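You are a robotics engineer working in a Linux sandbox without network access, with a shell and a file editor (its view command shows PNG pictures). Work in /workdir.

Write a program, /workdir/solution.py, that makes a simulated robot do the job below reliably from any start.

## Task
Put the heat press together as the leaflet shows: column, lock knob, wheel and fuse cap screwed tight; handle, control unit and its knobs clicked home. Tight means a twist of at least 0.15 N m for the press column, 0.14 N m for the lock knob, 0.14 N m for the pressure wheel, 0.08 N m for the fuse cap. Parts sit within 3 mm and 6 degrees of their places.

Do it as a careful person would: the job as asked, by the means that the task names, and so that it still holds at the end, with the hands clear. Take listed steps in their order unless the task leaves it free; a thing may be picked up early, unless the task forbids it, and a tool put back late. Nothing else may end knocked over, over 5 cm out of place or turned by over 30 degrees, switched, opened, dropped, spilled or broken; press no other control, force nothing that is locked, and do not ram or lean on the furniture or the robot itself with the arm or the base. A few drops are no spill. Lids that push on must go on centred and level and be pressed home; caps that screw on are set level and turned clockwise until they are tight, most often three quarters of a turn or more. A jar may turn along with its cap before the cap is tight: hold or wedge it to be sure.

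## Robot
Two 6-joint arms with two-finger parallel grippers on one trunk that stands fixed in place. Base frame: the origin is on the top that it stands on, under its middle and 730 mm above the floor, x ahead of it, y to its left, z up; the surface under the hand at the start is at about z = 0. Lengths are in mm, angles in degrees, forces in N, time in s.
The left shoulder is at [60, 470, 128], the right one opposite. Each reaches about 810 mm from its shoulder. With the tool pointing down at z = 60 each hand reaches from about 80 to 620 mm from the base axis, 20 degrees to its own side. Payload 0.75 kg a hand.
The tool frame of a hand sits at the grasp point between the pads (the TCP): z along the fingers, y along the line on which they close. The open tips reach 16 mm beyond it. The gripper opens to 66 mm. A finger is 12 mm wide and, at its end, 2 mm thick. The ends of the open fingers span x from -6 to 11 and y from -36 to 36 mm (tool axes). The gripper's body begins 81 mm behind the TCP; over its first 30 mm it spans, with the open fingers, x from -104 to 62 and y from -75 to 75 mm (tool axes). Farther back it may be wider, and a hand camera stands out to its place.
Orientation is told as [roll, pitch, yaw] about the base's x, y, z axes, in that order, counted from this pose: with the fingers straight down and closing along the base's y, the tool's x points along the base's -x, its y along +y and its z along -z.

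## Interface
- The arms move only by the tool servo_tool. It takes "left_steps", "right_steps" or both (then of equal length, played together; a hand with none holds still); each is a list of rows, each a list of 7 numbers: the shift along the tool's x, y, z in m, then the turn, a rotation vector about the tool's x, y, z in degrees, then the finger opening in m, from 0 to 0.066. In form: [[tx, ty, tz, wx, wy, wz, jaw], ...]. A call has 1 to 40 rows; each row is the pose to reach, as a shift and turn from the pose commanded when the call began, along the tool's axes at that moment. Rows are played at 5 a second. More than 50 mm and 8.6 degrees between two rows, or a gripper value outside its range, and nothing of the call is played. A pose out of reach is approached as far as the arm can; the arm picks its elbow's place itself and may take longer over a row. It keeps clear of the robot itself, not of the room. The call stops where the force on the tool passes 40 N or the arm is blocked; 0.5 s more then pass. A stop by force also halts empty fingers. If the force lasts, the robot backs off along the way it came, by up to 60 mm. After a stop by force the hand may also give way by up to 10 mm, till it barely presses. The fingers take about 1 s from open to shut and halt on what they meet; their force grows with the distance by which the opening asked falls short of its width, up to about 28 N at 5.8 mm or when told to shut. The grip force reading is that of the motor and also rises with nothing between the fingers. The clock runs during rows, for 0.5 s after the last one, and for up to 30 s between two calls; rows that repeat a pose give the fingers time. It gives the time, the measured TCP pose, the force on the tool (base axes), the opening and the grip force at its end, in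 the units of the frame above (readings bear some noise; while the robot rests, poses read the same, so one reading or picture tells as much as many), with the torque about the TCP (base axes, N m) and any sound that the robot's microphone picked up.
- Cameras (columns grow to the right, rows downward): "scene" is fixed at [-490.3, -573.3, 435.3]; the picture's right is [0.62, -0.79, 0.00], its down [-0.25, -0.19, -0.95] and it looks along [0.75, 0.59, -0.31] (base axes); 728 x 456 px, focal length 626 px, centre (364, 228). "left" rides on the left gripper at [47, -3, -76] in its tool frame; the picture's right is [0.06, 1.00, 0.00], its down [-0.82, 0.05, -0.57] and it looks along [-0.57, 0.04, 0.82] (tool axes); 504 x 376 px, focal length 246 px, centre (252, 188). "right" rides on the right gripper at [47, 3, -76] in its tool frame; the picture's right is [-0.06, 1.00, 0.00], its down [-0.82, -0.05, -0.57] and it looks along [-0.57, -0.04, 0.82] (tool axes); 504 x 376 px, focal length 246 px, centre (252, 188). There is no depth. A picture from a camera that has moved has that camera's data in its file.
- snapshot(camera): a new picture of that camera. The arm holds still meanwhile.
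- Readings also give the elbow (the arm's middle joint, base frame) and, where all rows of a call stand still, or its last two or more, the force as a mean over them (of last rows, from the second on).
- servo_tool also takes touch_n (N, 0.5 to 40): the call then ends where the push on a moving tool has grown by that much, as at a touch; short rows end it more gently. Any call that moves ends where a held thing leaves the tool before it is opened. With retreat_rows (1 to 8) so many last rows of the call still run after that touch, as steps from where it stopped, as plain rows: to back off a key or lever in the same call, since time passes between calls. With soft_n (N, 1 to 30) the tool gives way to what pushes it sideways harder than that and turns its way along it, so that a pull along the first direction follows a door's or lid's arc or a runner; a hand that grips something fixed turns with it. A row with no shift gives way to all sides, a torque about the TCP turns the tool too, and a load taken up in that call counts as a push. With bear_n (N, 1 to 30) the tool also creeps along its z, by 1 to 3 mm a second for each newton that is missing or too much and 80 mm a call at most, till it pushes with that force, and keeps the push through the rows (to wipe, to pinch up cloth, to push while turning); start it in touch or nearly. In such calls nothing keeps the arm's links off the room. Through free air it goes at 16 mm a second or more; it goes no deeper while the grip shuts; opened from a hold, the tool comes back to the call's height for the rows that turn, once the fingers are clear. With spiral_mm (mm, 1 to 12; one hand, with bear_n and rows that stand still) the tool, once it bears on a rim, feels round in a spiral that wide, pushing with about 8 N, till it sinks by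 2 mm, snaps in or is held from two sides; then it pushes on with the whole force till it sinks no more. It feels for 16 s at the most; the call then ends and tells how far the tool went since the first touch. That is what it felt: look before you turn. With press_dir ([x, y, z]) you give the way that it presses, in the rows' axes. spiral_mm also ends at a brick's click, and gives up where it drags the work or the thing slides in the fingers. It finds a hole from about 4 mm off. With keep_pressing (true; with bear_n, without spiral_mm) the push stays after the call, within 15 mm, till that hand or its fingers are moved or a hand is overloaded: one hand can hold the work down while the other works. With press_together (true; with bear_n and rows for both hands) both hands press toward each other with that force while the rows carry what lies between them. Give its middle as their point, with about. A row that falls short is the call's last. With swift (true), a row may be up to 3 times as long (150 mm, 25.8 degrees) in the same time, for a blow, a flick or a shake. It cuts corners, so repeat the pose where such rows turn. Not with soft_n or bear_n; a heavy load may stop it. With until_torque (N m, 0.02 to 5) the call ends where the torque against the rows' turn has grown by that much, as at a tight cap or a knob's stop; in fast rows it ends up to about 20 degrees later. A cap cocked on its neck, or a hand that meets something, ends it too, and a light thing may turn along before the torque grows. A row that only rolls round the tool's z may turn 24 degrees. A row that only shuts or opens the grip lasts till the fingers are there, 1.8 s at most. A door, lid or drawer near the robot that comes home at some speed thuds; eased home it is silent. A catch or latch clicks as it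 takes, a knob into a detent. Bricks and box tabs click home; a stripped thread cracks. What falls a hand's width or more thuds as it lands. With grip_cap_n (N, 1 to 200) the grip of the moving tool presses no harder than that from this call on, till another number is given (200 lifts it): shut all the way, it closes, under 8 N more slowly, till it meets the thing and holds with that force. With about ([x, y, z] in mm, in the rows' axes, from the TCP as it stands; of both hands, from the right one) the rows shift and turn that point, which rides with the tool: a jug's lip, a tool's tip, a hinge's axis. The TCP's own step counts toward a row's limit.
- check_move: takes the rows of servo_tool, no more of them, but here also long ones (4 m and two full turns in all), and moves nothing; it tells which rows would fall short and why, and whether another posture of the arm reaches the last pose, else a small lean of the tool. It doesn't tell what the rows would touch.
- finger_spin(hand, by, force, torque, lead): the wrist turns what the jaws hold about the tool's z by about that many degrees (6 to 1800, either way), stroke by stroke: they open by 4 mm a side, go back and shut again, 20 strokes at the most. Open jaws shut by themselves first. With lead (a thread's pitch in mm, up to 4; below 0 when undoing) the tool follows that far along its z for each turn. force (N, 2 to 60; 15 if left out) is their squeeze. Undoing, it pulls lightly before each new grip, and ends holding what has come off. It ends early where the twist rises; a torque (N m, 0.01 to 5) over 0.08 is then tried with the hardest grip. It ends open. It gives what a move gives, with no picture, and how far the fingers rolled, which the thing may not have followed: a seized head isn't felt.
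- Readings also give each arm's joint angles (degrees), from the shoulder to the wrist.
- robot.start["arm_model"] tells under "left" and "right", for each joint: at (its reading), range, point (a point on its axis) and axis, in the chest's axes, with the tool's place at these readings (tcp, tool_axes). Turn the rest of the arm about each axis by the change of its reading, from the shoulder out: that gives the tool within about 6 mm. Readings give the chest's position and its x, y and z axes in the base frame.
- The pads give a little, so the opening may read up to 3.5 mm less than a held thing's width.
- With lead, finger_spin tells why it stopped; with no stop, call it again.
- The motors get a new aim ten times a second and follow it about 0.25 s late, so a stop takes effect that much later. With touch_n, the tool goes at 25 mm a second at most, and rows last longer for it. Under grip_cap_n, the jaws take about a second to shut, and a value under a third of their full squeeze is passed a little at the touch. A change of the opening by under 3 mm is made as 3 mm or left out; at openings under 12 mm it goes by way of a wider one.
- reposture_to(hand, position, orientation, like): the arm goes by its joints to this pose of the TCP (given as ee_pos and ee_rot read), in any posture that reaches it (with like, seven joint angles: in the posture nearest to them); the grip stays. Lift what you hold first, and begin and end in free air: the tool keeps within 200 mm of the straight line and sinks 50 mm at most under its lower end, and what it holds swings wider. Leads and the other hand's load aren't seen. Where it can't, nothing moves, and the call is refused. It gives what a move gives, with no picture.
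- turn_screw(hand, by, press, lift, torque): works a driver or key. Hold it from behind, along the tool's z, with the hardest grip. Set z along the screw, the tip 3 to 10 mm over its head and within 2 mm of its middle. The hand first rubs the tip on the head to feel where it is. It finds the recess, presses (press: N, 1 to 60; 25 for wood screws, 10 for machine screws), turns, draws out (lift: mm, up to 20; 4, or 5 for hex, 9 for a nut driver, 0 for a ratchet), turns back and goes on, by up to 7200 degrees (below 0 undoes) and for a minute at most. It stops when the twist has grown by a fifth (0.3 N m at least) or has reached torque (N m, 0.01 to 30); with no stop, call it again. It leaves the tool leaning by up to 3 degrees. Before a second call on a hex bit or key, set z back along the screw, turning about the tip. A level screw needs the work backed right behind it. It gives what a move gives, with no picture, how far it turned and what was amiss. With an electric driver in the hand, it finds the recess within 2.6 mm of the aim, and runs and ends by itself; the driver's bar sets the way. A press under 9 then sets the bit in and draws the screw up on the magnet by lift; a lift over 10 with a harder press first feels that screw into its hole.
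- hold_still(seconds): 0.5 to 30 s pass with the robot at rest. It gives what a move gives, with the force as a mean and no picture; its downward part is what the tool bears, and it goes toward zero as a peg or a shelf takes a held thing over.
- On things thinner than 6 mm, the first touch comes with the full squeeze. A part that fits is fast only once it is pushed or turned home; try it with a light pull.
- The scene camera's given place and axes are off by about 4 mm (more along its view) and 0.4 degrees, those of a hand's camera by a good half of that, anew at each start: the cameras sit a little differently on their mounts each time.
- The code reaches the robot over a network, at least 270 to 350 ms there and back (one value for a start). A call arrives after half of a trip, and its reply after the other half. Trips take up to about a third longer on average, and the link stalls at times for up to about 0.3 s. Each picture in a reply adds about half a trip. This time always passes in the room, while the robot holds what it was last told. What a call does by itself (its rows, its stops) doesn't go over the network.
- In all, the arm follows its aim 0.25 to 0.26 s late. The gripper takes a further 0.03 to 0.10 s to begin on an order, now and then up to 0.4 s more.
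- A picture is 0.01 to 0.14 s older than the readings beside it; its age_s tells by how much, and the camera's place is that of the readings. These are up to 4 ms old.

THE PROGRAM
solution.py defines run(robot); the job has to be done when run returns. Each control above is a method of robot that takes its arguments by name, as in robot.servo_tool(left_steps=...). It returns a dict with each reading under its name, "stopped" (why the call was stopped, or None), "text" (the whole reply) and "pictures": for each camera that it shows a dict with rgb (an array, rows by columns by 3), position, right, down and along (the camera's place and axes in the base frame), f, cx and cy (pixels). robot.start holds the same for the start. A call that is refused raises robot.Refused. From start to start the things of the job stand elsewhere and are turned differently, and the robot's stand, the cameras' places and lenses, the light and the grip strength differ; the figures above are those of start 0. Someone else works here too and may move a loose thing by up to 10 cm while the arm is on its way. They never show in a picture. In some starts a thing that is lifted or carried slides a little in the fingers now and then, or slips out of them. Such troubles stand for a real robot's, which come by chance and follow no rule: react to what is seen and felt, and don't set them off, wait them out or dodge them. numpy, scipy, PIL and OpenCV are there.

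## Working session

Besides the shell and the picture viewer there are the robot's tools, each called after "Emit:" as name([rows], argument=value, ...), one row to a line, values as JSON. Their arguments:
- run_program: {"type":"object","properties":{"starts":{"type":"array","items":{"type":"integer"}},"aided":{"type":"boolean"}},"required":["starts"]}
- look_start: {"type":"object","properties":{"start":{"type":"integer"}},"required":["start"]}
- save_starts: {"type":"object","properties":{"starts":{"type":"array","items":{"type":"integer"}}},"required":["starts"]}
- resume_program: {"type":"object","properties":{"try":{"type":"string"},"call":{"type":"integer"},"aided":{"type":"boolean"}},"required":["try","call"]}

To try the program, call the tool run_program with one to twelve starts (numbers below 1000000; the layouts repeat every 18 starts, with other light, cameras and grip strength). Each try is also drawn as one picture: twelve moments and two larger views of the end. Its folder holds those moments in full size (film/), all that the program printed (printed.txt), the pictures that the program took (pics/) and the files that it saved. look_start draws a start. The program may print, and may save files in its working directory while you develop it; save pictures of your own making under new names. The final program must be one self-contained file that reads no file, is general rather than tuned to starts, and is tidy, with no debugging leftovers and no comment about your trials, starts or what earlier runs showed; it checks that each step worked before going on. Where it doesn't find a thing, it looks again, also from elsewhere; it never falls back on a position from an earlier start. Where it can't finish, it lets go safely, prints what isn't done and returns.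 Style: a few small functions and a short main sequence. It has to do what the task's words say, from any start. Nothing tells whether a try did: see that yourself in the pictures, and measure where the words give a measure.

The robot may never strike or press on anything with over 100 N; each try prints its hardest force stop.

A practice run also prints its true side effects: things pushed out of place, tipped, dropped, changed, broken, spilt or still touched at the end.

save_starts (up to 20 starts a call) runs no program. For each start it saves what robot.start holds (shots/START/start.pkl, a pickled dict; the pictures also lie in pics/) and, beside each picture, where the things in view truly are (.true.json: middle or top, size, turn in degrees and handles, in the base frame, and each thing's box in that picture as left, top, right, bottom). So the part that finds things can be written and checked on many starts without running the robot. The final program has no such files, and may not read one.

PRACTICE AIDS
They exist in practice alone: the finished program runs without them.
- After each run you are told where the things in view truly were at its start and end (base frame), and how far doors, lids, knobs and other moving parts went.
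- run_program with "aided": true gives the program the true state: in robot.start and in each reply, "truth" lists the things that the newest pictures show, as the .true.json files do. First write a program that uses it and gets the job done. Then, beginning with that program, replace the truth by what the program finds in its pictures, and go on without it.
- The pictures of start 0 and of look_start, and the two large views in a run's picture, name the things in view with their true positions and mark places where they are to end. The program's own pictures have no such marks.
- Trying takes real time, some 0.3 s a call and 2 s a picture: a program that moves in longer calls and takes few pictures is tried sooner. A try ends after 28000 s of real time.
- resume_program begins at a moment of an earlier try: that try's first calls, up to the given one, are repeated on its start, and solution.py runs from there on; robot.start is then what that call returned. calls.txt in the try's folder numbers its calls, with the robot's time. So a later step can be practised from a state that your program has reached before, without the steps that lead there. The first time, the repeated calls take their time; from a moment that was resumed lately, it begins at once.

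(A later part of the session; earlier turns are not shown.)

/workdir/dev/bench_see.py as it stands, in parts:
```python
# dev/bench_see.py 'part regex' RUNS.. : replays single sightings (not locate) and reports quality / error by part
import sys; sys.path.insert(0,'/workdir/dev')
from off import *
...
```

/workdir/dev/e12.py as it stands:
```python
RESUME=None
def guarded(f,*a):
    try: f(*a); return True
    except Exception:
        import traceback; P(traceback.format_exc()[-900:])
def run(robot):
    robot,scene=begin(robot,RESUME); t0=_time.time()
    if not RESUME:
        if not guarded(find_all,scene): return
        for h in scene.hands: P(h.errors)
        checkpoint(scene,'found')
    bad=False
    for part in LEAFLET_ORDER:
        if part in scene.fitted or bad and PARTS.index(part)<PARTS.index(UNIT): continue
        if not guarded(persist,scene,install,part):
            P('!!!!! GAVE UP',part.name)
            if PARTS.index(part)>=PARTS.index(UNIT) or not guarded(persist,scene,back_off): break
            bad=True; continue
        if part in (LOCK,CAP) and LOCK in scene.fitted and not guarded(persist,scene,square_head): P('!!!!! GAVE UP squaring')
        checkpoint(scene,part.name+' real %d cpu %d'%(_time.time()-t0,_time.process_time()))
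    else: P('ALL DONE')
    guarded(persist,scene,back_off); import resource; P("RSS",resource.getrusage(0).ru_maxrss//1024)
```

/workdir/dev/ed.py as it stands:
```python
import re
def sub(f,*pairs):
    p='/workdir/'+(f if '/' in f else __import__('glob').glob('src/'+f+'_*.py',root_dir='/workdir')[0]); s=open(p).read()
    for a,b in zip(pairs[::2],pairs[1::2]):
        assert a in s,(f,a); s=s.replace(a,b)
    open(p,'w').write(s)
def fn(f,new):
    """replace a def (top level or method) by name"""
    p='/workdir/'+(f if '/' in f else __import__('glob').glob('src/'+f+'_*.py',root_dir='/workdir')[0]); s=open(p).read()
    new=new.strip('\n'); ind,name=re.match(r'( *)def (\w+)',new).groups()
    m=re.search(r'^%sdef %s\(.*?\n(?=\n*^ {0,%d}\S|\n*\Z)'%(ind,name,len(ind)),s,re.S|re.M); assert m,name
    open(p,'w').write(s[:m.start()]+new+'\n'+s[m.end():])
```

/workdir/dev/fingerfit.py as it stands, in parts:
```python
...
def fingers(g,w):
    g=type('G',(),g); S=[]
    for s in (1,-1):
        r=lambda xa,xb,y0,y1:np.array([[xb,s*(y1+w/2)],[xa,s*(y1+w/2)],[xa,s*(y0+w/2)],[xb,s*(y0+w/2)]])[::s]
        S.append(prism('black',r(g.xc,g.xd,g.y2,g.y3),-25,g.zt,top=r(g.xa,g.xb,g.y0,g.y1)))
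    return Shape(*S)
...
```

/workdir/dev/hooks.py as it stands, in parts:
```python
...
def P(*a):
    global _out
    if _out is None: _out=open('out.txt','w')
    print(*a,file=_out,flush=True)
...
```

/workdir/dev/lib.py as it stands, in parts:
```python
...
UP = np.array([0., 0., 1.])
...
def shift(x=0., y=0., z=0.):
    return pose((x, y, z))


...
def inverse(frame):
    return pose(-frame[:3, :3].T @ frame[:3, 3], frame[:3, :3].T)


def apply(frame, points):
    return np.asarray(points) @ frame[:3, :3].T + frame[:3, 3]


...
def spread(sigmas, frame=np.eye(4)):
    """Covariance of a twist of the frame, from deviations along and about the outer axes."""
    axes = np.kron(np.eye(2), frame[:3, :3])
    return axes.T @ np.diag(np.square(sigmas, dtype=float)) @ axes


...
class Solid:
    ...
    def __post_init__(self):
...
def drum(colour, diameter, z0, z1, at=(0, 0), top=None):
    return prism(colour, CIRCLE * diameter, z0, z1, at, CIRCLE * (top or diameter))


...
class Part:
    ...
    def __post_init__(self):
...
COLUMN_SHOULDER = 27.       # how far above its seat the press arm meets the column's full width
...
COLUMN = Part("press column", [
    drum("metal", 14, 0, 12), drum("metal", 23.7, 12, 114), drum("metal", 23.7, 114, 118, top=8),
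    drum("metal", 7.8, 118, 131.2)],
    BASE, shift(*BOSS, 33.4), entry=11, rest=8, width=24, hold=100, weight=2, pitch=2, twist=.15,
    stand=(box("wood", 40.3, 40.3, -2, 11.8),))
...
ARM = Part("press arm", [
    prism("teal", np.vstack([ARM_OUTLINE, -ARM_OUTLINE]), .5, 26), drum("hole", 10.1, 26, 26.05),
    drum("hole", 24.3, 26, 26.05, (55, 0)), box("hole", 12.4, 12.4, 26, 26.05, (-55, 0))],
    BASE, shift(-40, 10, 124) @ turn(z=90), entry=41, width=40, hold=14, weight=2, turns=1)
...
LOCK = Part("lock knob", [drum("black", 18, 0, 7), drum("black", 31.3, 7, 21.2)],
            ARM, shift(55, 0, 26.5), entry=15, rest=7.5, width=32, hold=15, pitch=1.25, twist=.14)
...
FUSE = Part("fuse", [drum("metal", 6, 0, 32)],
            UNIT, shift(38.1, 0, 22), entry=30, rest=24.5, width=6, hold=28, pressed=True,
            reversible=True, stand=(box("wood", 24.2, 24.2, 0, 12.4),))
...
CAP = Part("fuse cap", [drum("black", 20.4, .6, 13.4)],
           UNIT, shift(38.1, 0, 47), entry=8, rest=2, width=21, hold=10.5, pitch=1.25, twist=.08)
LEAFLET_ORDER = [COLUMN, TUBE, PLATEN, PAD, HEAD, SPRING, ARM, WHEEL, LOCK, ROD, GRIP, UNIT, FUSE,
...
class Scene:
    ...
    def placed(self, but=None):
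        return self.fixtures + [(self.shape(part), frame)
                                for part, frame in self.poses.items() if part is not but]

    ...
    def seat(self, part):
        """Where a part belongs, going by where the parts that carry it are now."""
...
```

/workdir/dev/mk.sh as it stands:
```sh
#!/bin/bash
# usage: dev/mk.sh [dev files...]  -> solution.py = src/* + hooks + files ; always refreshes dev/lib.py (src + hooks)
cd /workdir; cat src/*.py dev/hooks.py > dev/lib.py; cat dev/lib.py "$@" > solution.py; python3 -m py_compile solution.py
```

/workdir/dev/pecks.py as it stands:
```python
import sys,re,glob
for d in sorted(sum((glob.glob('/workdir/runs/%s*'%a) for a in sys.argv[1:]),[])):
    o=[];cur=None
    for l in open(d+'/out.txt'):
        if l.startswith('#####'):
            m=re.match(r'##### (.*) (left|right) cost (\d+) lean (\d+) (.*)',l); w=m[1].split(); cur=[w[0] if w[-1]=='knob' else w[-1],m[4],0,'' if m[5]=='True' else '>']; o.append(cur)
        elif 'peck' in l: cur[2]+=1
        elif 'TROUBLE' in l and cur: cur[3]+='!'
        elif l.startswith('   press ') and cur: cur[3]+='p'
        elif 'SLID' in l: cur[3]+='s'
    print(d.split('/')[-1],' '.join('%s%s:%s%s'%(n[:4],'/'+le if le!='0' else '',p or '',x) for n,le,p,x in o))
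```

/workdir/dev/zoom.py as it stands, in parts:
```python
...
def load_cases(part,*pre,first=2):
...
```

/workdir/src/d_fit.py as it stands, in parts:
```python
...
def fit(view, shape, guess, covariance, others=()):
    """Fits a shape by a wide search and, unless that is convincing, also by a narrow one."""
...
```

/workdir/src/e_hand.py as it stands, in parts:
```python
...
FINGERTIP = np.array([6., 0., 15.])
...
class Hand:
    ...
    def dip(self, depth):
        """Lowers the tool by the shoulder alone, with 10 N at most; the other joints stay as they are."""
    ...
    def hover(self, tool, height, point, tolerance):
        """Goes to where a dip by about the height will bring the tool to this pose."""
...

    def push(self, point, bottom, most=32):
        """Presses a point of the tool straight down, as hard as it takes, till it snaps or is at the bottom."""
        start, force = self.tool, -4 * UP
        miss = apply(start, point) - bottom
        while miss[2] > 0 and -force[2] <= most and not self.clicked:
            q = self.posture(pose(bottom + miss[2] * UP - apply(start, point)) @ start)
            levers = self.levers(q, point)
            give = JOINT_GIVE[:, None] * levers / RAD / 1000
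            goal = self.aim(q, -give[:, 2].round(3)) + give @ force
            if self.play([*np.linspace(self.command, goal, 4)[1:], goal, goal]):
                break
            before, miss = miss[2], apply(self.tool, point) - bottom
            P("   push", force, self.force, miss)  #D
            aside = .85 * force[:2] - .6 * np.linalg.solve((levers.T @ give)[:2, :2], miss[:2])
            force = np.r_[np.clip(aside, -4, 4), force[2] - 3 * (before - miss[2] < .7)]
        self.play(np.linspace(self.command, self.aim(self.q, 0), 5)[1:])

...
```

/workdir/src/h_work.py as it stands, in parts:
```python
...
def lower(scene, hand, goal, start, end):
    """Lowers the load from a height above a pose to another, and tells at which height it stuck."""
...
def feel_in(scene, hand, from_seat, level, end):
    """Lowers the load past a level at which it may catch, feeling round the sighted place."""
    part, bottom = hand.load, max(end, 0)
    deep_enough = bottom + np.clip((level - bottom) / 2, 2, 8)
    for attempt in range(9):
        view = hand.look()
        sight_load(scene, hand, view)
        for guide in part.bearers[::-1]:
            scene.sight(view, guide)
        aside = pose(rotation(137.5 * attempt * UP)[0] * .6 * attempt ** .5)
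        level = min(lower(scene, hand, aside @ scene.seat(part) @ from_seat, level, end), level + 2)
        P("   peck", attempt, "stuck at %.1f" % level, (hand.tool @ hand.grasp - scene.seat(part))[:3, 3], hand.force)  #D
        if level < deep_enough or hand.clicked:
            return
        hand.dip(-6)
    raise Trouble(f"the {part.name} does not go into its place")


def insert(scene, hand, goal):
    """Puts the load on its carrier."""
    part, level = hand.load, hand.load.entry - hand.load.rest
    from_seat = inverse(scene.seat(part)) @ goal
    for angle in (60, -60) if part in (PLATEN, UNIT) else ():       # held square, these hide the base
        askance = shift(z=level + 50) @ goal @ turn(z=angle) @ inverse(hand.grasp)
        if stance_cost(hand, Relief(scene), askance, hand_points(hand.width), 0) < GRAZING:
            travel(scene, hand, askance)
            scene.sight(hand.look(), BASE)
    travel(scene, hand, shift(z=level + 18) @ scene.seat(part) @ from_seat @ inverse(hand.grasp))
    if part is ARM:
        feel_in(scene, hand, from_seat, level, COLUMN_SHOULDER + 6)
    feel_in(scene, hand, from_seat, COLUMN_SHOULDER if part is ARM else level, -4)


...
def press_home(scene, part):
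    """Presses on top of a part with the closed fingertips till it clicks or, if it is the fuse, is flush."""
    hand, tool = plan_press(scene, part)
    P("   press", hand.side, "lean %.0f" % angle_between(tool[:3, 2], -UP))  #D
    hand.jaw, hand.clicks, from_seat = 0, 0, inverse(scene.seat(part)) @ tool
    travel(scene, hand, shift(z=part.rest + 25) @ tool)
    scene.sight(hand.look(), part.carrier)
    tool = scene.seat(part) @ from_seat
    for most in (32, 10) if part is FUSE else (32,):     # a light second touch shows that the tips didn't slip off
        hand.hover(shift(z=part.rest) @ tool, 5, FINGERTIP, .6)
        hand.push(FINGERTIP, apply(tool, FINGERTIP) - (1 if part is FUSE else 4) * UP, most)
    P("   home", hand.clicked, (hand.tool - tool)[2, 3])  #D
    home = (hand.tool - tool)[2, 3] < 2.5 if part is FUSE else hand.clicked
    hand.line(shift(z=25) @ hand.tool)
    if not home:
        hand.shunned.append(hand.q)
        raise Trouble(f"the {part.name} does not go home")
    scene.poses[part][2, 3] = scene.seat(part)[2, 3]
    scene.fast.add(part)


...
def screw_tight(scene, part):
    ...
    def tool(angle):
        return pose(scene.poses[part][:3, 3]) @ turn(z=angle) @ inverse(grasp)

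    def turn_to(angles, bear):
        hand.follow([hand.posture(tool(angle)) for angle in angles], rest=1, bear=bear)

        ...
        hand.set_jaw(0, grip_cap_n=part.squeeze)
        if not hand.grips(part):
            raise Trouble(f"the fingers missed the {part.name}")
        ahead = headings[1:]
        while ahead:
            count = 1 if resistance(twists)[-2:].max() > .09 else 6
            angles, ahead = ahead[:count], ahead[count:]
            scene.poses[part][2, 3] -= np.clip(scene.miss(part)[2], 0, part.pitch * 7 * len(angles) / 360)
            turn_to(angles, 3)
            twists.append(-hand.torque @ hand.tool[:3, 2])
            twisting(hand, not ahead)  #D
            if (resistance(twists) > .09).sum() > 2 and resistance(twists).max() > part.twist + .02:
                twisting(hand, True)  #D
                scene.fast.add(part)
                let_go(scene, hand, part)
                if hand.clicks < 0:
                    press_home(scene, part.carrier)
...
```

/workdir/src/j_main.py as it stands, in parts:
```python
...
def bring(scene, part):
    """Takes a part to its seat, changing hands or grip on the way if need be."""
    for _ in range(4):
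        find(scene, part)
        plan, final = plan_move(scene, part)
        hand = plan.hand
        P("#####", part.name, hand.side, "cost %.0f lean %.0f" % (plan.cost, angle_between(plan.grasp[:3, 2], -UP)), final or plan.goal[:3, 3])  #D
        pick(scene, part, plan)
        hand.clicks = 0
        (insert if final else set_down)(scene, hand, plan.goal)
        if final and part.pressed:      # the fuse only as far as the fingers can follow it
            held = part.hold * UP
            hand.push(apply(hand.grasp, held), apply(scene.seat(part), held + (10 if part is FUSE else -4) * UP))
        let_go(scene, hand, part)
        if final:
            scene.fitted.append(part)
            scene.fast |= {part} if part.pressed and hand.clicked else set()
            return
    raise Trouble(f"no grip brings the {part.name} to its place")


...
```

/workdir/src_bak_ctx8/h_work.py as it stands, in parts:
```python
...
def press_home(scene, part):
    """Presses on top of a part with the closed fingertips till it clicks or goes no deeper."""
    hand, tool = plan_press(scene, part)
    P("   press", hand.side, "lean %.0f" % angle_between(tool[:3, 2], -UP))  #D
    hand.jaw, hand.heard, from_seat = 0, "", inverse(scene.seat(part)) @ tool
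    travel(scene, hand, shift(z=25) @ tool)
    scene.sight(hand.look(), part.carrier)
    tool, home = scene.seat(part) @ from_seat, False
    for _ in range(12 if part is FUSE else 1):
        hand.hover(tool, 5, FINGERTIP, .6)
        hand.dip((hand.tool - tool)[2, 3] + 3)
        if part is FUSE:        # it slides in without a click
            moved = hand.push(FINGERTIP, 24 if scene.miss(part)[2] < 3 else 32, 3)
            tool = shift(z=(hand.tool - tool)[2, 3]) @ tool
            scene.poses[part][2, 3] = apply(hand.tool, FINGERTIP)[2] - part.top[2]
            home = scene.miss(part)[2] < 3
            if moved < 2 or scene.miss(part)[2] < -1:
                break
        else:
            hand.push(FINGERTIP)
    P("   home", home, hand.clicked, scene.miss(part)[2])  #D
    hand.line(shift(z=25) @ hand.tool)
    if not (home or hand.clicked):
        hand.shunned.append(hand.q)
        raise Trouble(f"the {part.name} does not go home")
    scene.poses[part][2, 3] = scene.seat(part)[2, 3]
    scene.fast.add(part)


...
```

```bash
cd /workdir && for r in 036_start36 036_start41 036_start47; do echo "== $r"; awk '/^##### fuse /,/CHECKPOINT fuse real/' runs/$r/out.txt | grep -E "push|home|stopped|TROUBLE|press|#####|heard" | cut -c1-110; done
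```

```text
== 036_start36
##### fuse right cost 84 lean 40 True
   push [-0. -0. -4.] [-1.1  2.8  7.2] [-0.28 -1.26 13.85]
   push [ 0.28  0.66 -4.  ] [-1.8 -0.3  8.3] [-0.38 -1.26 13.75]
   push [ 0.53  1.25 -7.  ] [ 1.7  8.9 11.3] [-0.27 -1.37 12.55]
   push [ 0.75  1.77 -7.  ] [ 3.1 10.1 14.5] [-0.35 -1.26 12.55]
   push [  0.92   2.18 -10.  ] [-6.  -1.2 12.6] [-0.46 -2.6  11.66]
   push [  1.34   3.19 -10.  ] [ 3.9 12.6 17.3] [-0.57 -2.78  8.88]
   push [  1.74   4.   -10.  ] [-4.   0.1 14.6] [-0.58 -2.78  8.58]
   push [  2.08   4.   -13.  ] [-2.8  6.  18.1] [-0.03 -3.14  6.74]
   push [  2.37   4.   -13.  ] [-12.3  -7.   15.1] [ 0.   -3.24  6.44]
   push [  2.62   4.   -16.  ] [ 1.2 15.3 21.6] [ 0.26 -4.23  3.69]
   push [  2.99   4.   -16.  ] [-3.8 11.6 22.9] [ 0.27 -4.62  2.8 ]
   push [  3.36   4.   -16.  ] [-4.1 13.1 25.3] [ 0.35 -4.63  2.69]
   push [  3.67   4.   -19.  ] [-14.6   3.3  23. ] [ 0.31 -4.72  2.59]
   push [  3.96   4.   -22.  ] [-5.2 19.3 30.8] [ 0.19 -4.66  2.47]
   [1066 servo_tool t=2293.0] stopped in row 5 (right hand): the force on the tool passed its limit at 43 N (t
   press left lean 0
   push [-0. -0. -4.] [-0.3 -1.   4.5] [ 0.3   1.49 24.69]
   push [ 0.16 -0.32 -4.  ] [ 0.3 -0.9  3.8] [ 0.38  1.04 20.28]
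   push [ 0.21 -0.46 -4.  ] [1.9 0.3 5.1] [ 1.71  0.95 16.76]
   push [-0.02 -0.38 -4.  ] [ 5.  -2.3  9.3] [ 2.56  1.71 14.54]
   push [-0.27 -0.36 -4.  ] [ 5.8 -3.1 11.5] [ 3.2   2.25 12.92]
   push [-0.52 -0.39 -4.  ] [ 7.3 -1.1 12.9] [ 3.19  2.44 12.62]
   push [-0.71 -0.47 -7.  ] [ 1.8  5.1 10. ] [ 2.95  2.74 12.12]
   push [ -0.79  -0.63 -10.  ] [10.1 -3.1 17.9] [ 3.38  3.38 10.51]
   push [ -0.84  -0.86 -10.  ] [ 9.8 -0.6 18.9] [ 3.49  3.38 10.31]
   push [ -0.91  -1.04 -13.  ] [ 4.   6.6 17.6] [ 3.49  3.44 10.2 ]
   push [ -0.96  -1.21 -16.  ] [ 8.8  5.  21.9] [ 3.49  3.54 10.1 ]
   push [ -0.99  -1.38 -19.  ] [12.6  1.3 29. ] [3.71 3.62 9.7 ]
   push [ -1.05  -1.51 -22.  ] [ 6.6  6.9 25.5] [3.78 3.78 9.2 ]
   push [ -1.08  -1.65 -25.  ] [12.   3.3 33.8] [3.88 3.78 8.8 ]
   [1092 servo_tool t=2344.3] stopped in row 5 (left hand): the force on the tool passed its limit at 40 N (th
   push [-0. -0. -4.] [ 0.6 -1.5  3.6] [-0.02  2.55 26.2 ]
   push [ 0.37 -0.62 -4.  ] [-0.1 -0.7  4.2] [ 0.85  1.84 22.48]
   push [ 0.42 -0.84 -4.  ] [ 0.4 -1.   4.2] [ 1.26  0.98 18.78]
   push [ 0.25 -0.77 -4.  ] [ 4.8 -5.4 14.4] [ 2.11  0.78 18.07]
   push [-0.08 -0.54 -4.  ] [ 4.2 -2.8 15.5] [ 2.13  0.76 17.97]
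   push [-0.37 -0.34 -7.  ] [ 2.1  1.6 14. ] [ 2.03  0.75 17.96]
   push [ -0.6   -0.18 -10.  ] [ 0.5  3.  15.1] [ 1.91  0.93 17.87]
   home False 16.822893662568717
!!!!! TROUBLE 1105 the fuse does not go home
   press left lean 0
   push [-0. -0. -4.] [ 1.5 -1.9  3.8] [-0.77  0.92 26.17]
   push [ 0.28 -0.33 -4.  ] [ 0.8 -0.4  4.5] [-0.67  0.65 22.36]
   push [ 0.46 -0.54 -4.  ] [ 0.8 -0.9  3.9] [-0.28  0.21 18.55]
   push [ 0.48 -0.55 -4.  ] [ 1.5 -2.2 14.2] [ 0.25  0.09 17.75]
   push [ 0.37 -0.45 -4.  ] [ 2.7 -3.4 16.5] [ 0.49  0.17 17.65]
   push [ 0.24 -0.35 -7.  ] [ 1.7 -1.2 15.4] [ 0.66  0.26 17.53]
   push [  0.12  -0.27 -10.  ] [ 3.8 -4.3 17.1] [ 0.98  0.56 17.03]
   push [ -0.01  -0.22 -13.  ] [ 3.7 -2.7 16.8] [ 0.16  1.45 14.63]
   push [  0.17  -0.51 -13.  ] [ 1.8  1.9 17.2] [ 0.43  1.54 13.62]
   push [  0.28  -0.74 -13.  ] [ 2.5  0.7 17.6] [ 0.85  1.23 12.41]
   push [  0.25  -0.81 -13.  ] [ 2.2  1.2 16.9] [ 1.14  1.35 11.21]
   push [  0.18  -0.85 -13.  ] [ 3.1  0.5 18.6] [ 0.83  1.53 10.31]
   push [  0.21  -0.97 -13.  ] [ 2.8  0.9 18.3] [1.03 1.73 9.5 ]
   push [  0.22  -1.09 -13.  ] [ 0.1  3.5 16.7] [0.78 1.63 8.  ]
   push [  0.27  -1.2  -13.  ] [ 1.3  2.1 19.2] [0.78 1.62 7.6 ]
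   push [  0.3  -1.3 -16. ] [ 2.6  2.4 18.9] [0.92 1.66 5.39]
   push [  0.31  -1.36 -16.  ] [ 4.2  1.1 18.4] [0.8  1.82 2.18]
   push [  0.36  -1.48 -16.  ] [ 3.   1.3 27.1] [0.7  1.91 1.98]
   push [  0.44  -1.61 -19.  ] [ 1.2  3.2 29.5] [0.8  1.89 1.98]
   push [  0.48  -1.7  -22.  ] [ 1.6  4.1 30.2] [0.82 1.89 1.98]
   push [  0.51  -1.78 -25.  ] [ 4.   0.8 35.8] [0.82 1.89 1.98]
   [1134 servo_tool t=2425.4] stopped in row 5 (left hand): the force on the tool passed its limit at 41 N (th
   push [-0. -0. -4.] [ 0.7 -1.   4.3] [-0.84  1.21 25.27]
   push [ 0.34 -0.41 -4.  ] [0.1 0.4 4.8] [-0.55  0.56 20.26]
   push [ 0.47 -0.57 -4.  ] [-0.3 -1.1  4.4] [-0.27  0.01 15.95]
   push [ 0.45 -0.52 -4.  ] [ 1.5 -1.9  4.3] [ 0.02 -0.03 11.94]
   push [ 0.38 -0.43 -4.  ] [ 0.3 -1.4  3.7] [-0.09  0.33  8.02]
   push [ 0.38 -0.46 -4.  ] [ 0.8 -0.6  4.2] [-0.29  0.19  4.62]
   push [ 0.41 -0.47 -4.  ] [ 0.1 -0.6 10.7] [0.02 0.04 2.01]
   push [ 0.35 -0.41 -4.  ] [ 1.6 -0.8 16.8] [0.24 0.02 2.  ]
   push [ 0.25 -0.32 -7.  ] [ 3.3 -2.8 16.4] [0.3  0.05 2.  ]
   push [  0.16  -0.24 -10.  ] [ 2.8 -3.5 20.6] [0.3  0.05 2.  ]
   home False 1.0682481938148953
##### fuse cap right cost 92 lean 40 True
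 1408 see pressure wheel q0.91 n67 d[ 0.4 -0.2  0.4 -0.  -0.  -0.2] err [-1.   7.1 -0.4] tilt 0/0.0
 1408 see press arm q0.83 n17 d[ 0. -0.  0.  0.  0. -0.] err [-0.6  6.1  1. ] tilt 0/0.1
 1410 see pressure wheel q0.97 n72 d[0.1 0.5 0.  0.  0.  0. ] err [-0.8  7.  -0.5] tilt 0/0.0
 1410 see press arm q0.81 n66 d[-0.1 -0.2 -0.1 -0.  -0.   0.1] err [-0.5  5.9  1. ] tilt 0/0.1
== 036_start41
##### fuse right cost 1 lean 0 True
   push [-0. -0. -4.] [-1.5 -8.4  4.6] [ 0.32  0.1  14.96]
   push [-0.04 -0.07 -4.  ] [-1.4 -6.8  6.1] [ 0.31  0.08 14.98]
   push [-0.07 -0.12 -7.  ] [ -3.3 -11.1   6.7] [ 0.21 -0.03 13.99]
   push [-0.07 -0.11 -7.  ] [-2.3 -8.5  9.4] [ 0.21 -0.05 13.9 ]
   push [ -0.07  -0.09 -10.  ] [ 3.3 11.2 19.5] [ 0.01  0.17 11.19]
   push [ -0.08  -0.15 -10.  ] [ 0.7  0.2 16.3] [ 0.28  0.08 10.57]
   push [ -0.1   -0.18 -13.  ] [-1.4 -5.1 15.1] [0.18 0.08 9.97]
   push [ -0.11  -0.2  -16.  ] [-0.8 -4.7 17.6] [ 0.35 -0.02  8.25]
   push [ -0.12  -0.2  -16.  ] [ 1.  -0.1 19.6] [ 0.35 -0.02  7.95]
   push [ -0.13  -0.2  -19.  ] [-0.1 -3.6 18.1] [-0.06 -1.03  4.47]
   push [ -0.01   0.23 -19.  ] [-0.3 -2.4 20.8] [-0.06 -1.05  4.28]
   push [  0.1    0.61 -22.  ] [ 2.7  6.7 22.2] [-0.16 -0.76 -1.49]
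   press left lean 0
   push [-0. -0. -4.] [ 1.  -0.8  4.1] [-0.42  0.58 25.72]
   push [ 0.1  -0.24 -4.  ] [ 0.3 -3.4  5.1] [ 0.18 -0.17 20.92]
   push [ 0.05 -0.13 -4.  ] [ 1.8 -2.4  5.4] [-0.03 -0.4  16.82]
   push [ 0.01  0.02 -4.  ] [ 1.1 -3.5  4.4] [-0.03 -0.34 12.72]
   push [-0.02  0.13 -4.  ] [ 1.7 -7.8 13.6] [-0.13  0.44 10.21]
   push [ 0.03 -0.05 -4.  ] [ 1.6 -3.7 16.6] [ 0.08  0.22 10.21]
   push [ 0.04 -0.1  -7.  ] [ 2.2 -5.3 17.4] [ 0.28  0.06 10.11]
   push [  0.01  -0.08 -10.  ] [ 2.  -6.3 18.4] [ 0.29  0.13 10.  ]
   push [ -0.01  -0.09 -13.  ] [-0.5 -0.1 18.3] [0.47 0.32 9.3 ]
   push [ -0.02  -0.14 -16.  ] [ 4.3 -7.2 20.9] [0.03 0.71 8.2 ]
   push [  0.05  -0.35 -16.  ] [ 0.8 -1.2 20.4] [0.04 0.71 7.7 ]
   push [  0.1   -0.52 -19.  ] [-1.6  3.1 18.6] [0.34 0.82 5.2 ]
   push [  0.13  -0.68 -19.  ] [ 1.5 -5.6 22.2] [0.13 0.9  2.4 ]
   push [  0.18  -0.87 -19.  ] [ 2.2 -3.2 22. ] [0.23 0.8  1.7 ]
   push [  0.2   -0.98 -22.  ] [ 2.8 -6.6 32.3] [0.25 0.85 1.6 ]
   push [  0.23  -1.08 -25.  ] [ 2.3 -7.9 36.2] [0.26 0.82 1.6 ]
   push [  0.24  -1.17 -28.  ] [ 1.5 -3.9 34.8] [0.25 0.82 1.6 ]
   [1113 servo_tool t=2328.9] stopped in row 5 (left hand): the force on the tool passed its limit at 40 N (th
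   push [-0. -0. -4.] [ 1.3 -2.9  4.6] [-0.04  0.3  24.72]
   push [ 0.03 -0.11 -4.  ] [ 1.2 -3.5  4.6] [-0.04  0.15 21.42]
   push [ 0.05 -0.15 -4.  ] [ 0.5 -1.5  4.4] [ 0.06  0.02 16.32]
   push [ 0.04 -0.13 -4.  ] [ 1.2 -2.8  4.2] [-0.26  1.22 11.51]
   push [ 0.17 -0.54 -4.  ] [ 0.7 -1.5  4.5] [-0.04  0.48  8.11]
   push [ 0.2  -0.62 -4.  ] [0.  0.3 4.6] [ 0.23 -0.22  4.02]
   push [ 0.12 -0.43 -4.  ] [ 2.9 -6.4 13.1] [ 0.57 -0.68  1.72]
   push [-0.01 -0.09 -4.  ] [ 2.9 -7.6 16.7] [ 0.58 -0.83  1.61]
   push [-0.15  0.24 -7.  ] [ 2.9 -6.3 15.7] [ 0.67 -0.79  1.71]
   push [ -0.26   0.52 -10.  ] [  4.1 -13.   19. ] [ 0.68 -0.71  1.71]
   home False 0.7691780010864591
##### fuse cap right cost 12 lean 0 True
   [1276 servo_tool t=2682.9] heard: pop
   [1280 servo_tool t=2691.8] heard: snap
 1312 see pressure wheel q0.96 n70 d[ 0.2 -0.7  0.6  0.   0.   0. ] err [-3.6  2.8  0. ] tilt 0/0.2
 1312 see press arm q0.80 n48 d[-0.3  0.1  0.6 -0.   0.   0.1] err [-3.2  2.6  1. ] tilt 0/0.3
 1314 see pressure wheel q0.99 n66 d[-0.  -0.3  0.1  0.  -0.   0. ] err [-3.7  2.7  0.1] tilt 0/0.2
 1314 see press arm q0.70 n56 d[-0.5 -0.4  0.1  0.  -0.1  0. ] err [-3.2  2.5  1. ] tilt 0/0.3
 1316 see pressure wheel q0.94 n98 d[ 0.7  0.3 -0.4 -0.   0.   0. ] err [-3.7  2.7  0.1] tilt 0/0.2
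 1322 see pressure wheel q0.94 n119 d[ 0.1  0.1 -0.1 -0.1 -0.  -0. ] err [-3.7  2.7  0.1] tilt 0/0.2
 1336 see pressure wheel q0.92 n76 d[ 1.5  2.2  0.2 -0.  -0.  -1.2] err [-3.6  1.9  0. ] tilt 0/0.2
 1336 see press arm q0.59 n73 d[-0.3  0.2 -0.1  0.1 -0.   0.2] err [-2.9  2.1  1. ] tilt 0/0.2
 1338 see pressure wheel q0.97 n67 d[-0.2  0.2  0.3 -0.  -0.   0. ] err [-3.5  2.4  0.1] tilt 0/0.2
 1338 see press arm q0.77 n60 d[-0.3 -0.4  0.1  0.  -0.   0.1] err [-3.   2.5  1. ] tilt 0/0.3
== 036_start47
##### fuse right cost 83 lean 40 True
   push [-0. -0. -4.] [-0.9  2.7  8. ] [-0.53 -0.8  14.81]
   push [ 0.28  0.4  -4.  ] [-0.3  1.9  7.9] [-0.6  -0.81 14.82]
   push [ 0.53  0.76 -7.  ] [ 6.2 10.5 12.4] [-0.8  -0.7  13.74]
   push [ 0.77  1.07 -7.  ] [ 4.6  9.1 13.5] [-0.9  -0.85 13.33]
   push [  1.01   1.4  -10.  ] [ 2.2  7.5 16.1] [-1.14 -1.04 12.45]
   push [  1.32   1.81 -10.  ] [ 2.1  7.4 16.4] [-1.17 -1.15 12.15]
   push [  1.6    2.19 -13.  ] [ 2.6  8.1 20.4] [-0.67 -3.29  9.01]
   push [  2.2    3.18 -13.  ] [ 5.3  9.7 21.9] [-0.47 -3.28  7.86]
   push [  2.66   3.96 -13.  ] [ 4.3  7.7 21. ] [-0.48 -3.08  7.16]
   push [  3.01   4.   -16.  ] [ 4.1  9.6 25.4] [-0.36 -3.3   6.29]
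   push [  3.33   4.   -16.  ] [ 2.9  9.7 24.6] [-0.41 -3.37  5.84]
   push [  3.62   4.   -19.  ] [ 5.6 16.4 26.6] [-0.03 -4.42  2.35]
   push [  4.   4. -19.] [-0.3 12.2 26. ] [ 0.16 -4.85  1.65]
   push [  4.   4. -22.] [-10.4   4.7  28.8] [ 0.14 -4.77  0.81]
   push [  4.   4. -22.] [-8.1  6.7 28.7] [ 0.11 -4.8   0.83]
   [1545 servo_tool t=3115.2] stopped in row 3 (right hand): the force on the tool passed its limit at 40 N (t
   press left lean 10
   push [-0. -0. -4.] [ 3.9 -3.2  5.2] [-4.09  1.74 23.08]
   push [ 1.17 -1.13 -4.  ] [ 3.1 -1.7 12.7] [-3.26  0.74 20.06]
   push [ 1.81 -1.69 -4.  ] [ 5.1 -2.7 15.1] [ 0.58  1.55 19.66]
   push [ 1.68 -1.72 -7.  ] [ 5.3 -2.1 15.5] [ 1.03  1.67 19.57]
   push [  1.49  -1.68 -10.  ] [ 4.  -1.6 16.6] [ 1.01  1.64 19.56]
   push [  1.33  -1.66 -13.  ] [-1.5  5.7 15.2] [-0.12  1.4  19.06]
   push [  1.4   -1.76 -16.  ] [11.  -7.4 24.8] [-0.57  1.17 18.92]
   push [  1.5   -1.88 -19.  ] [ 1.5  2.2 20.6] [-2.8   2.01 16.11]
   push [  2.2   -2.55 -19.  ] [ 7.  -4.8 24.3] [-2.51  2.51 13.42]
   push [  2.82  -3.19 -19.  ] [-0.9  4.8 24.4] [-2.4   2.49 13.02]
   push [  3.31  -3.71 -22.  ] [ 4.8 -0.2 25.1] [-1.92  2.96  9.4 ]
   push [  3.71  -4.   -22.  ] [-3.8  7.4 19.2] [-1.79  3.63  1.16]
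   push [  4.  -4. -22.] [ 3.9 -0.1 34.9] [-1.75  3.59  1.06]
   push [  4.  -4. -25.] [ 5.2 -1.3 36.7] [-1.72  3.6   1.05]
   [1578 servo_tool t=3181.2] stopped in row 5 (left hand): the force on the tool passed its limit at 40 N (th
   push [-0. -0. -4.] [ 2.7 -3.9  5.1] [-4.26  1.68 23.27]
   push [ 1.19 -1.15 -4.  ] [ 2.8 -2.3  4.1] [-2.85 -0.02 16.34]
   push [ 1.61 -1.45 -4.  ] [ 3.6 -3.7  5.6] [-1.93 -0.06 10.26]
   push [ 1.76 -1.55 -4.  ] [ 3.4 -4.3  4. ] [-1.38 -0.52  4.26]
   push [ 1.69 -1.42 -4.  ] [ 4.5 -7.3 15.5] [-1.55 -0.26  2.46]
   push [ 1.71 -1.4  -4.  ] [ 3.9 -5.9 17. ] [-1.53 -0.18  2.46]
   push [ 1.74 -1.4  -7.  ] [ 3.4 -4.6 16.5] [-1.58 -0.19  2.44]
   push [  1.77  -1.4  -10.  ] [ 7.5 -8.9 19.3] [-1.65 -0.27  2.43]
   home False 1.482066890852181
##### fuse cap right cost 84 lean 30 True
 1767 see pressure wheel q0.99 n66 d[ 0.   0.4  0.4 -0.1 -0.   0.1] err [-9.3 -2.1 -0.4] tilt 0/0.1
 1767 see press arm q0.73 n77 d[-0.5  0.1  0.2  0.  -0.  -0.1] err [-9.1 -1.6  0.5] tilt 0/0.3
 1769 see pressure wheel q0.80 n59 d[ 0.4  0.7  0.9 -0.1  0.  -0. ] err [-9.4 -2.2 -0.3] tilt 0/0.2
 1769 see press arm q0.75 n63 d[-0.4  0.2  0.2  0.  -0.1  0. ] err [-9.1 -1.6  0.5] tilt 0/0.3
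```

```bash
cd /workdir && cat > /tmp/e3.py <<'EOF'
import sys; sys.path.insert(0,'/workdir/dev')
from ed import *
sub('h','''        hand.hover(shift(z=part.rest) @ tool, 5, FINGERTIP, .6)''','''        hand.hover(shift(z=part.rest + 5) @ tool, 0, FINGERTIP, .6)''',
'''    home = (hand.tool - tool)[2, 3] < 2.5 if part is FUSE else hand.clicked''','''    home = hand.clicked or (hand.tool - tool)[2, 3] < 2.5''',
'''till it clicks or, if it is the fuse, is flush.''','''till it clicks or goes no deeper.''',
'''            turn_to(angles, 3)''','''            turn_to(angles, 7 if part.carrier.pressed else 3)''')
sub('j','''        if final and part.pressed:      # the fuse only as far as the fingers can follow it
            held = part.hold * UP
            hand.push(apply(hand.grasp, held), apply(scene.seat(part), held + (10 if part is FUSE else -4) * UP))
''','''        if final and part.pressed:      # the fuse only as far as the fingers can follow it
            height, force = (10, 19) if part is FUSE else (-4, 32)
            hand.push(apply(hand.grasp, part.hold * UP), apply(scene.seat(part), (part.hold + height) * UP), force)
''')
sub('e','def push(self, point, bottom, most=32):','def push(self, point, bottom, most):')
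EOF
python3 /tmp/e3.py; python3 dev/pecks.py 036 | cut -c1-400; for r in 036_start39 036_start36 036_start41; do awk '/^##### press column/,/strokes/' runs/$r/out.txt | grep -E "dipped|peck|load|seated" | cut -c1-170 | head -8; done
```

```text
036_start36 colu:1 tube:1 plat/30:1 pad:1 head:1 spri:1 arm:3 whee/10:! whee/20:4s lock:1 rod/30:1 grip/40:1 unit:> unit/40:5 fuse/40:1p!p time/30:1sp heat/20:7 cap/40:1
036_start37 colu:1 tube/10:1 plat/60:1s pad:! pad:1 head:1s spri:1 arm:2 whee/40:1 lock/40:1 rod/50:1 grip/110:> grip/60:1 unit/40:1p fuse/30:1p time/40:1p heat/10:1 cap/30:1
036_start39 colu:1! colu/80:! colu/80:! colu/80:! colu/80:! unit/10:2 fuse/20:1p time/10:1 heat/10:1 cap/20:1s
036_start40 colu/20:1 tube/60:1 plat:1 pad:1 head:1 spri:1 arm:2 whee/50:1 lock/20:1 rod/50:1 grip/90:1 unit/20:4sp fuse/10:1p time/20:1 heat/20:1 cap/10:1p
036_start41 colu/20:1 tube/30:1 plat:1 pad:1 head:1 spri:1 arm/10:2 whee/30:1 lock:1 rod/20:1 grip/100:>! grip/100:>! grip/100:>! grip/90:1 unit/10:4 fuse:1p time/10:1 heat/20:1p cap:1
036_start42 colu:2 tube:1 plat:1! plat:1! plat:1! plat:1 pad:1 head:1 spri:1 arm:3 whee/10:1 lock/20:> lock:1! lock/20:! lock/10:! lock/20:! lock/20:9! unit:8 fuse/10:1p time/10:1 heat:1 cap/10:1p
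036_start44 colu:1s tube/10:1 plat/30:2 pad:1 head:1 spri:1 arm:2 whee/40:1 lock/30:1 rod/50:1 grip/60:1 unit:1 fuse/10:1p time/60:9! time/60:9! time/60:1 heat/40:9! heat/40:1 cap/10:9! cap/10:9! cap/10:9! cap/10:9! cap/10:9!
036_start47 colu:1 tube:1s plat/40:9ss! plat/20:9s! plat:1 pad:1 head/10:1 spri/20:1 arm:2 whee/20:2 lock/30:1! lock:3 rod/20:1 grip/70:1 unit:> unit/10:1 fuse/40:1p time/30:1 heat/10:1 cap/30:1
 63 load press column q0.59 n97 d[-1.9 -0.2  0.1 -0.1  1.2  0. ] err [-1.1 -9.7 -2.5] tilt 1/1.4
 65 load press column q0.38 n93 d[ 1.5  0.2  0.   0.  -0.7  0. ] err [-1.4 -9.7 -2.3] tilt 1/0.6
   dipped to 1.8/-3.0 [ 0.68 -0.74  1.81]
   peck 0 stuck at 1.8 [ 0.69 -0.75  9.84] [-8.8  8.2  7.1]
   seated? False [ 0.81  0.65  9.81 -0.33  0.15  0.  ] press column [365.0, 272.0, 20.0] yaw 41.0 tilt 100 z [-3.0, 43.0] TRUE miss [-95.7 102.6 -13.4]
    hand.grasp, hand.load = take_hold(scene, part, plan), part
 305 load control unit q0.89 n554 d[-0.4 -0.   0.   0.3 -0.  -0. ] err [-3.  -9.5  0. ] tilt 1/0.3
 309 load control unit q0.86 n556 d[-0.1 -0.1  0.  -0.   0.  -0.1] err [-2.8 -8.6 -0.2] tilt 0/0.3
 64 load press column q0.82 n86 d[-0.2 -0.1 -0.  -0.1  0.1  0. ] err [-2.7  6.7 -1.8] tilt 0/0.6
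 66 load press column q0.41 n70 d[-0.1 -0.   0.  -0.   0.1  0. ] err [-0.9  6.4 -0.4] tilt 0/0.5
   dipped to -0.3/-3.0 [-0.5   0.73 -0.29]
   peck 0 stuck at -0.4 [-0.03 -1.76  7.64] [ 3.2 -6.3  3.3]
   seated? True [ 0.29 -1.21  7.49 -0.49  0.28 -0.  ] press column [213.0, 155.0, 107.0] yaw -141.0 tilt 0 z [41.0, 174.0] TRUE miss [ 0.7 -0.1  8.1]
 64 load press column q0.62 n129 d[ 0.8 -0.3  0.1 -0.3 -0.4 -0.1] err [-5.1  5.5 -1.3] tilt 0/0.5
 66 load press column q0.40 n123 d[-0.1 -0.1  0.  -0.1  0.1 -0. ] err [-5.7  6.1 -1.2] tilt 0/0.4
   dipped to -0.9/-3.0 [ 0.51 -0.11 -0.86]
   peck 0 stuck at -0.9 [ 0.73 -0.79  7.08] [  7.9 -11.8   2.8]
   seated? True [-0.07 -0.15  8.1  -0.12  0.25  0.  ] press column [311.0, -39.0, 107.0] yaw -123.0 tilt 0 z [41.0, 174.0] TRUE miss [0.3 0.5 8.1]
```

```bash
cd /workdir && cat > /tmp/e4.py <<'EOF'
import sys; sys.path.insert(0,'/workdir/dev')
from ed import *
sub('h','''np.clip((level - bottom) / 2, 2, 8)''','''np.clip(.4 * (level - bottom), 1.6, 8)''',
'''def insert(scene, hand, goal):''','''def gauge(scene, hand, goal, level):
    """Stands the load beside its hole for a moment, to feel how far it reaches below the fingers."""
    felt = lower(scene, hand, shift(*10 * hand.tool[:2, 1]) @ goal, level, -4)
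    P("   gauged", felt - level)  #D
    hand.grasp = inverse(hand.tool) @ shift(z=level - felt) @ hand.tool @ hand.grasp
    hand.dip(-6)


def insert(scene, hand, goal):''',
'''    if part is ARM:
        feel_in(scene, hand, from_seat, level, COLUMN_SHOULDER + 6)
''','''    if part is COLUMN:      # it sinks so little into its hole
        gauge(scene, hand, goal, level)
    if part is ARM:
        feel_in(scene, hand, from_seat, level, COLUMN_SHOULDER + 6)
''')
sub('c','UNIT, shift(38.1, 0, 47), entry=8,','UNIT, shift(38.1, 0, 47), entry=6.5,')
EOF
grep -c "def gauge" src/h_work.py || python3 /tmp/e4.py
python3 - <<'EOF'
import glob,re,collections
D=collections.defaultdict(list)
for d in sorted(glob.glob('/workdir/runs/03[46]*')):
    for l in open(d+'/out.txt'):
        if l.startswith('#####'): n=' '.join(l.split()[1:3])
        elif l.startswith('   peck'): D[n.replace(' left','').replace(' right','')].append(float(l.split()[4]))
for n in ('lower platen','silicone pad','heater head','control unit','fuse','time knob','handle rod','handle grip','spacer tube','coil spring'): print(n,sorted(D[n])[:45])
EOF
```

```text
0
lower platen [-2.6, -0.6, 0.0, 0.4, 0.4, 0.5, 0.5, 0.6, 0.7, 0.8, 0.9, 0.9, 1.2, 1.4, 5.6, 5.8, 5.9, 5.9, 6.1, 6.4, 6.5, 6.5, 7.7, 8.0, 8.1, 8.3, 8.5, 8.6, 8.7, 8.8, 9.1, 9.1, 9.1, 9.2, 9.2, 9.2, 9.3, 9.3, 9.3, 9.4, 9.4, 9.4, 9.5, 9.5, 9.5]
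silicone pad [-1.9, -1.8, -1.8, -1.4, -1.3, -1.2, -1.2, -1.0, 0.3, 1.3, 1.9]
heater head [0.4, 0.5, 0.7, 0.7, 0.8, 0.8, 0.8, 0.9, 1.0, 1.1, 1.5]
control unit [-0.4, -0.1, -0.0, 0.1, 0.1, 0.2, 0.4, 0.5, 0.6, 0.7, 0.7, 0.8, 0.9, 1.0, 1.0, 5.1, 5.2, 5.3, 5.4, 5.4, 5.6, 5.7, 5.7, 5.8, 5.8, 5.8, 5.9, 6.0, 6.0, 6.0, 6.0, 6.0, 6.0, 6.0, 6.0, 6.0, 6.0, 6.0, 6.0, 6.0, 6.0, 6.1, 6.1, 6.1, 6.1]
fuse [-0.8, -0.7, -0.6, -0.4, 0.1, 0.4, 0.7, 1.0, 1.1, 1.3, 1.4, 1.7, 1.8, 1.8, 1.9, 3.2]
time knob [-4.8, -1.0, -0.6, -0.4, -0.4, -0.3, -0.1, -0.1, -0.1, 0.1, 0.2, 0.3, 0.3, 0.4, 8.1, 8.4, 8.5, 8.5, 8.5, 8.6, 8.6, 8.6, 8.6, 8.6, 8.7, 8.8, 8.8, 8.8, 8.8, 8.9, 9.0, 9.1]
handle rod [-1.3, -1.2, -1.0, -0.6, -0.2, -0.2, 0.0, -0.0, 0.1]
handle grip [-0.7, -0.7, -0.2, 0.6, 0.8, 1.2, 1.2, 2.7, 18.8, 20.7, 20.7, 20.8, 20.8, 20.8, 20.8, 20.9, 21.2, 21.2]
spacer tube [-3.7, -1.0, -0.3, -0.2, 0.1, 0.1, 0.3, 0.3, 0.4, 0.4, 0.6, 0.6, 0.9, 1.7, 49.3, 51.3, 51.5, 51.5, 51.6, 53.1, 53.5, 66.5, 103.7]
coil spring [-1.7, -1.3, -1.1, -0.9, -0.8, -0.7, -0.5, 0.2, 0.4, 2.0]
```

```bash
cd /workdir && dev/mk.sh dev/e12.py && python3 dev/zoom.py "lock knob" 75 036
```

```text
(no output)
```

View /workdir/view/m.png

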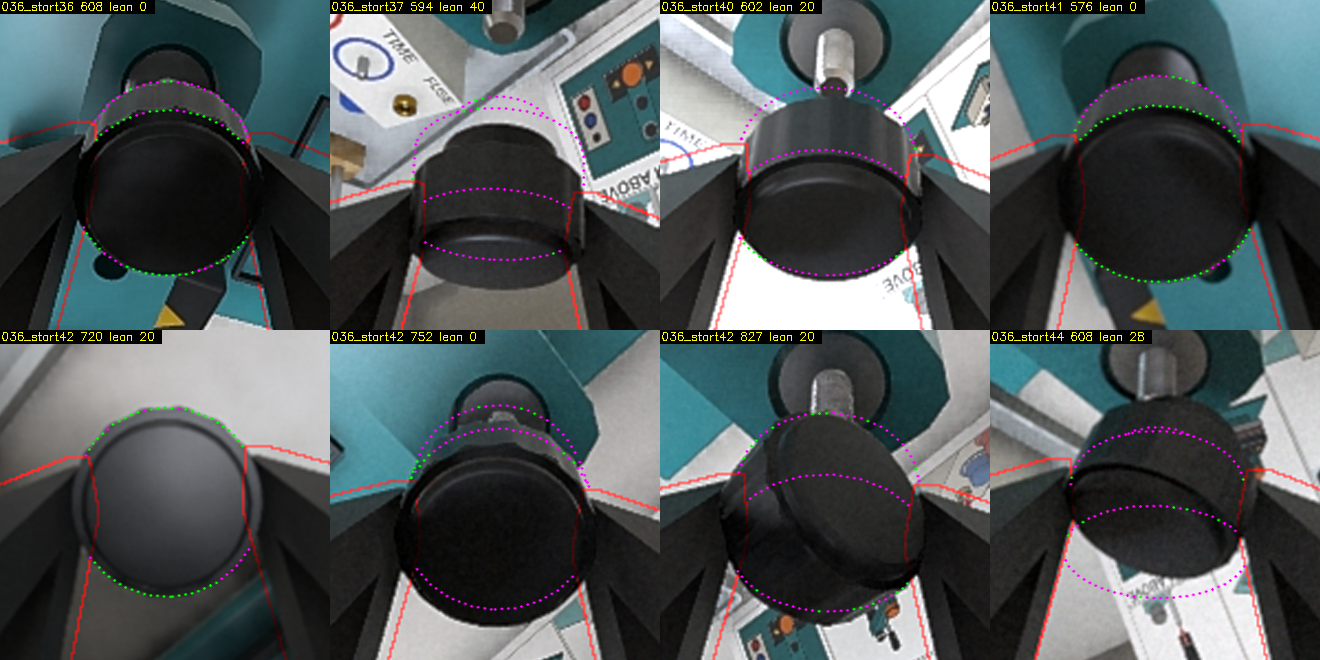

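```bash
cd /workdir && cat dev/bench_see.py; grep -h -A8 '"name": "lock knob"' shots/0/pics/*.true.json | tr -d ' \n' | cut -c1-300; cat > /tmp/l1.py <<'EOF'
import sys; sys.path.insert(0,'/workdir/dev')
from bench_load import *
def setshape(p,shape): p.shape=shape; p.__post_init__()
cs=[(sc,v) for run,c,sc,v,tr,k in load_cases(LOCK,'034','036') if tr['lock knob']['tilt']<6]
print(len(cs))
def score(shape):
    Q=[]
    for sc,v in cs:
        g=v.tool@v.hand.grasp; Q.append(fit(v,shape,g,spread((1.5,1.5,1.5,1.5,1.5,.1),g),sc.placed()).quality)
    return np.round(np.percentile(Q,[15,50,85]),2),round(np.mean(Q),3)
print('old',score(LOCK.shape))
for z1,z2,d,dt,z3 in ((7,19.5,31.5,28,22),(8,20,31.5,28,22),(6,19.5,31.5,28,22),(7,20,31.8,27,22),(8,19,31.8,28,21.5),(8,20,31.8,29,21.7)):
    print(z1,z2,d,dt,z3,score([drum("black",18,0,z1),drum("black",d,z1,z2),drum("black",dt,z2,z3)]))
EOF
python3 /tmp/l1.py
```

```text
# dev/bench_see.py 'part regex' RUNS.. : replays single sightings (not locate) and reports quality / error by part
import sys; sys.path.insert(0,'/workdir/dev')
from off import *
import collections
def terr(tr,part,T):
    t=tr.get(lib._T.get(part.name,part.name)); return None if not t else apply(T,(0,0,t['size'][2]/2))-t['centre']
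def see_cases(pat,*pre):
    for run in runs(*pre):
        L=open('runs/%s/out.txt'%run).read(); loc={int(c) for c in re.findall(r'^ (\d+) locate',L,re.M)}; by=collections.defaultdict(list); n=collections.Counter()
        for c,name,q in re.findall(r'^ (\d+) see (.*) q(\S+) n',L,re.M):
            if int(c) not in loc and int(c)>50: by[int(c)].append((name,float(q)))
        for c,names in by.items():
            if any(re.search(pat,a) and n[a]<14 for a,_ in names):
                n.update(a for a,_ in names)
                sc=load('runs/%s/ck/%d.pkl'%(run,c-1))[0]; S=snaps(run); nx=S[S.index(c)+1:][:1]
                if not nx: continue
                tr=load('runs/%s/ck/%d.pkl'%(run,c-1))[1]; w={h.side:h.width for h in sc.hands}; v=view_at(run,sc,c); v=view_at(run,sc,c,w[v.hand.side])
                yield run,c,sc,v,tr,names
def bench(pat,*pre,verbose=True):
    R=collections.defaultdict(list)
    for run,c,sc,v,tr,names in see_cases(pat,*pre):
        for name,q in names:
            part=next(p for p in PARTS if p.name==name)
            if part not in sc.poses: continue
            e0=terr(tr,part,sc.poses[part]); b0=terr(tr,BASE,sc.poses[BASE]); r=sc.sight(v,part); e=terr(tr,part,sc.poses[part]); b=terr(tr,BASE,sc.poses[BASE])
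            if e is None or not r.count or not re.search(pat,name) or norm(e0-b0)>12: continue
            R[name].append((q,r.quality,norm(e0-b0),norm(e-b),*(e-b)))
            if verbose and norm(e-b)>max(norm(e0-b0)+1,2.5): print('  worse',run,c,name,'q %.2f'%r.quality,e0-b0,e-b)
    for k,a in R.items():
        a=np.array(a); print('%-15s'%k,len(a),'old',np.percentile(a[:,0],[10,50]),'new',np.percentile(a[:,1],[10,50]),'err',np.percentile(a[:,2],[50,90]),'>',np.percentile(a[:,3],[50,90]),'z %.1f'%np.median(a[:,6]),flush=True)
if __name__=='__main__': bench(*sys.argv[1:])
{"time_s":0.0,"things":[{"name":"heatpressbase","centre":[263.0,98.0,25.0],"size":[240.0,210.0,49.0],"yaw":10.0,"tilt":0,"foot_top_z":[0.0,49.0],"box":[83,0,255,125]},{"name":"lowerplaten","centre":[231.0,440.0,15.0],"size":[120.0,56.0,19.0],"yaw":-90.0,"tilt":0,"foot_top_z":[5.0,24.0],"box":[374,4,
18
old (array([0.53, 0.71, 0.86]), np.float64(0.701))
7 19.5 31.5 28 22 (array([0.66, 0.73, 0.86]), np.float64(0.762))
8 20 31.5 28 22 (array([0.62, 0.76, 0.88]), np.float64(0.765))
6 19.5 31.5 28 22 (array([0.6 , 0.76, 0.88]), np.float64(0.753))
7 20 31.8 27 22 (array([0.58, 0.72, 0.88]), np.float64(0.721))
8 19 31.8 28 21.5 (array([0.59, 0.71, 0.86]), np.float64(0.73))
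8 20 31.8 29 21.7 (array([0.63, 0.75, 0.87]), np.float64(0.757))
```

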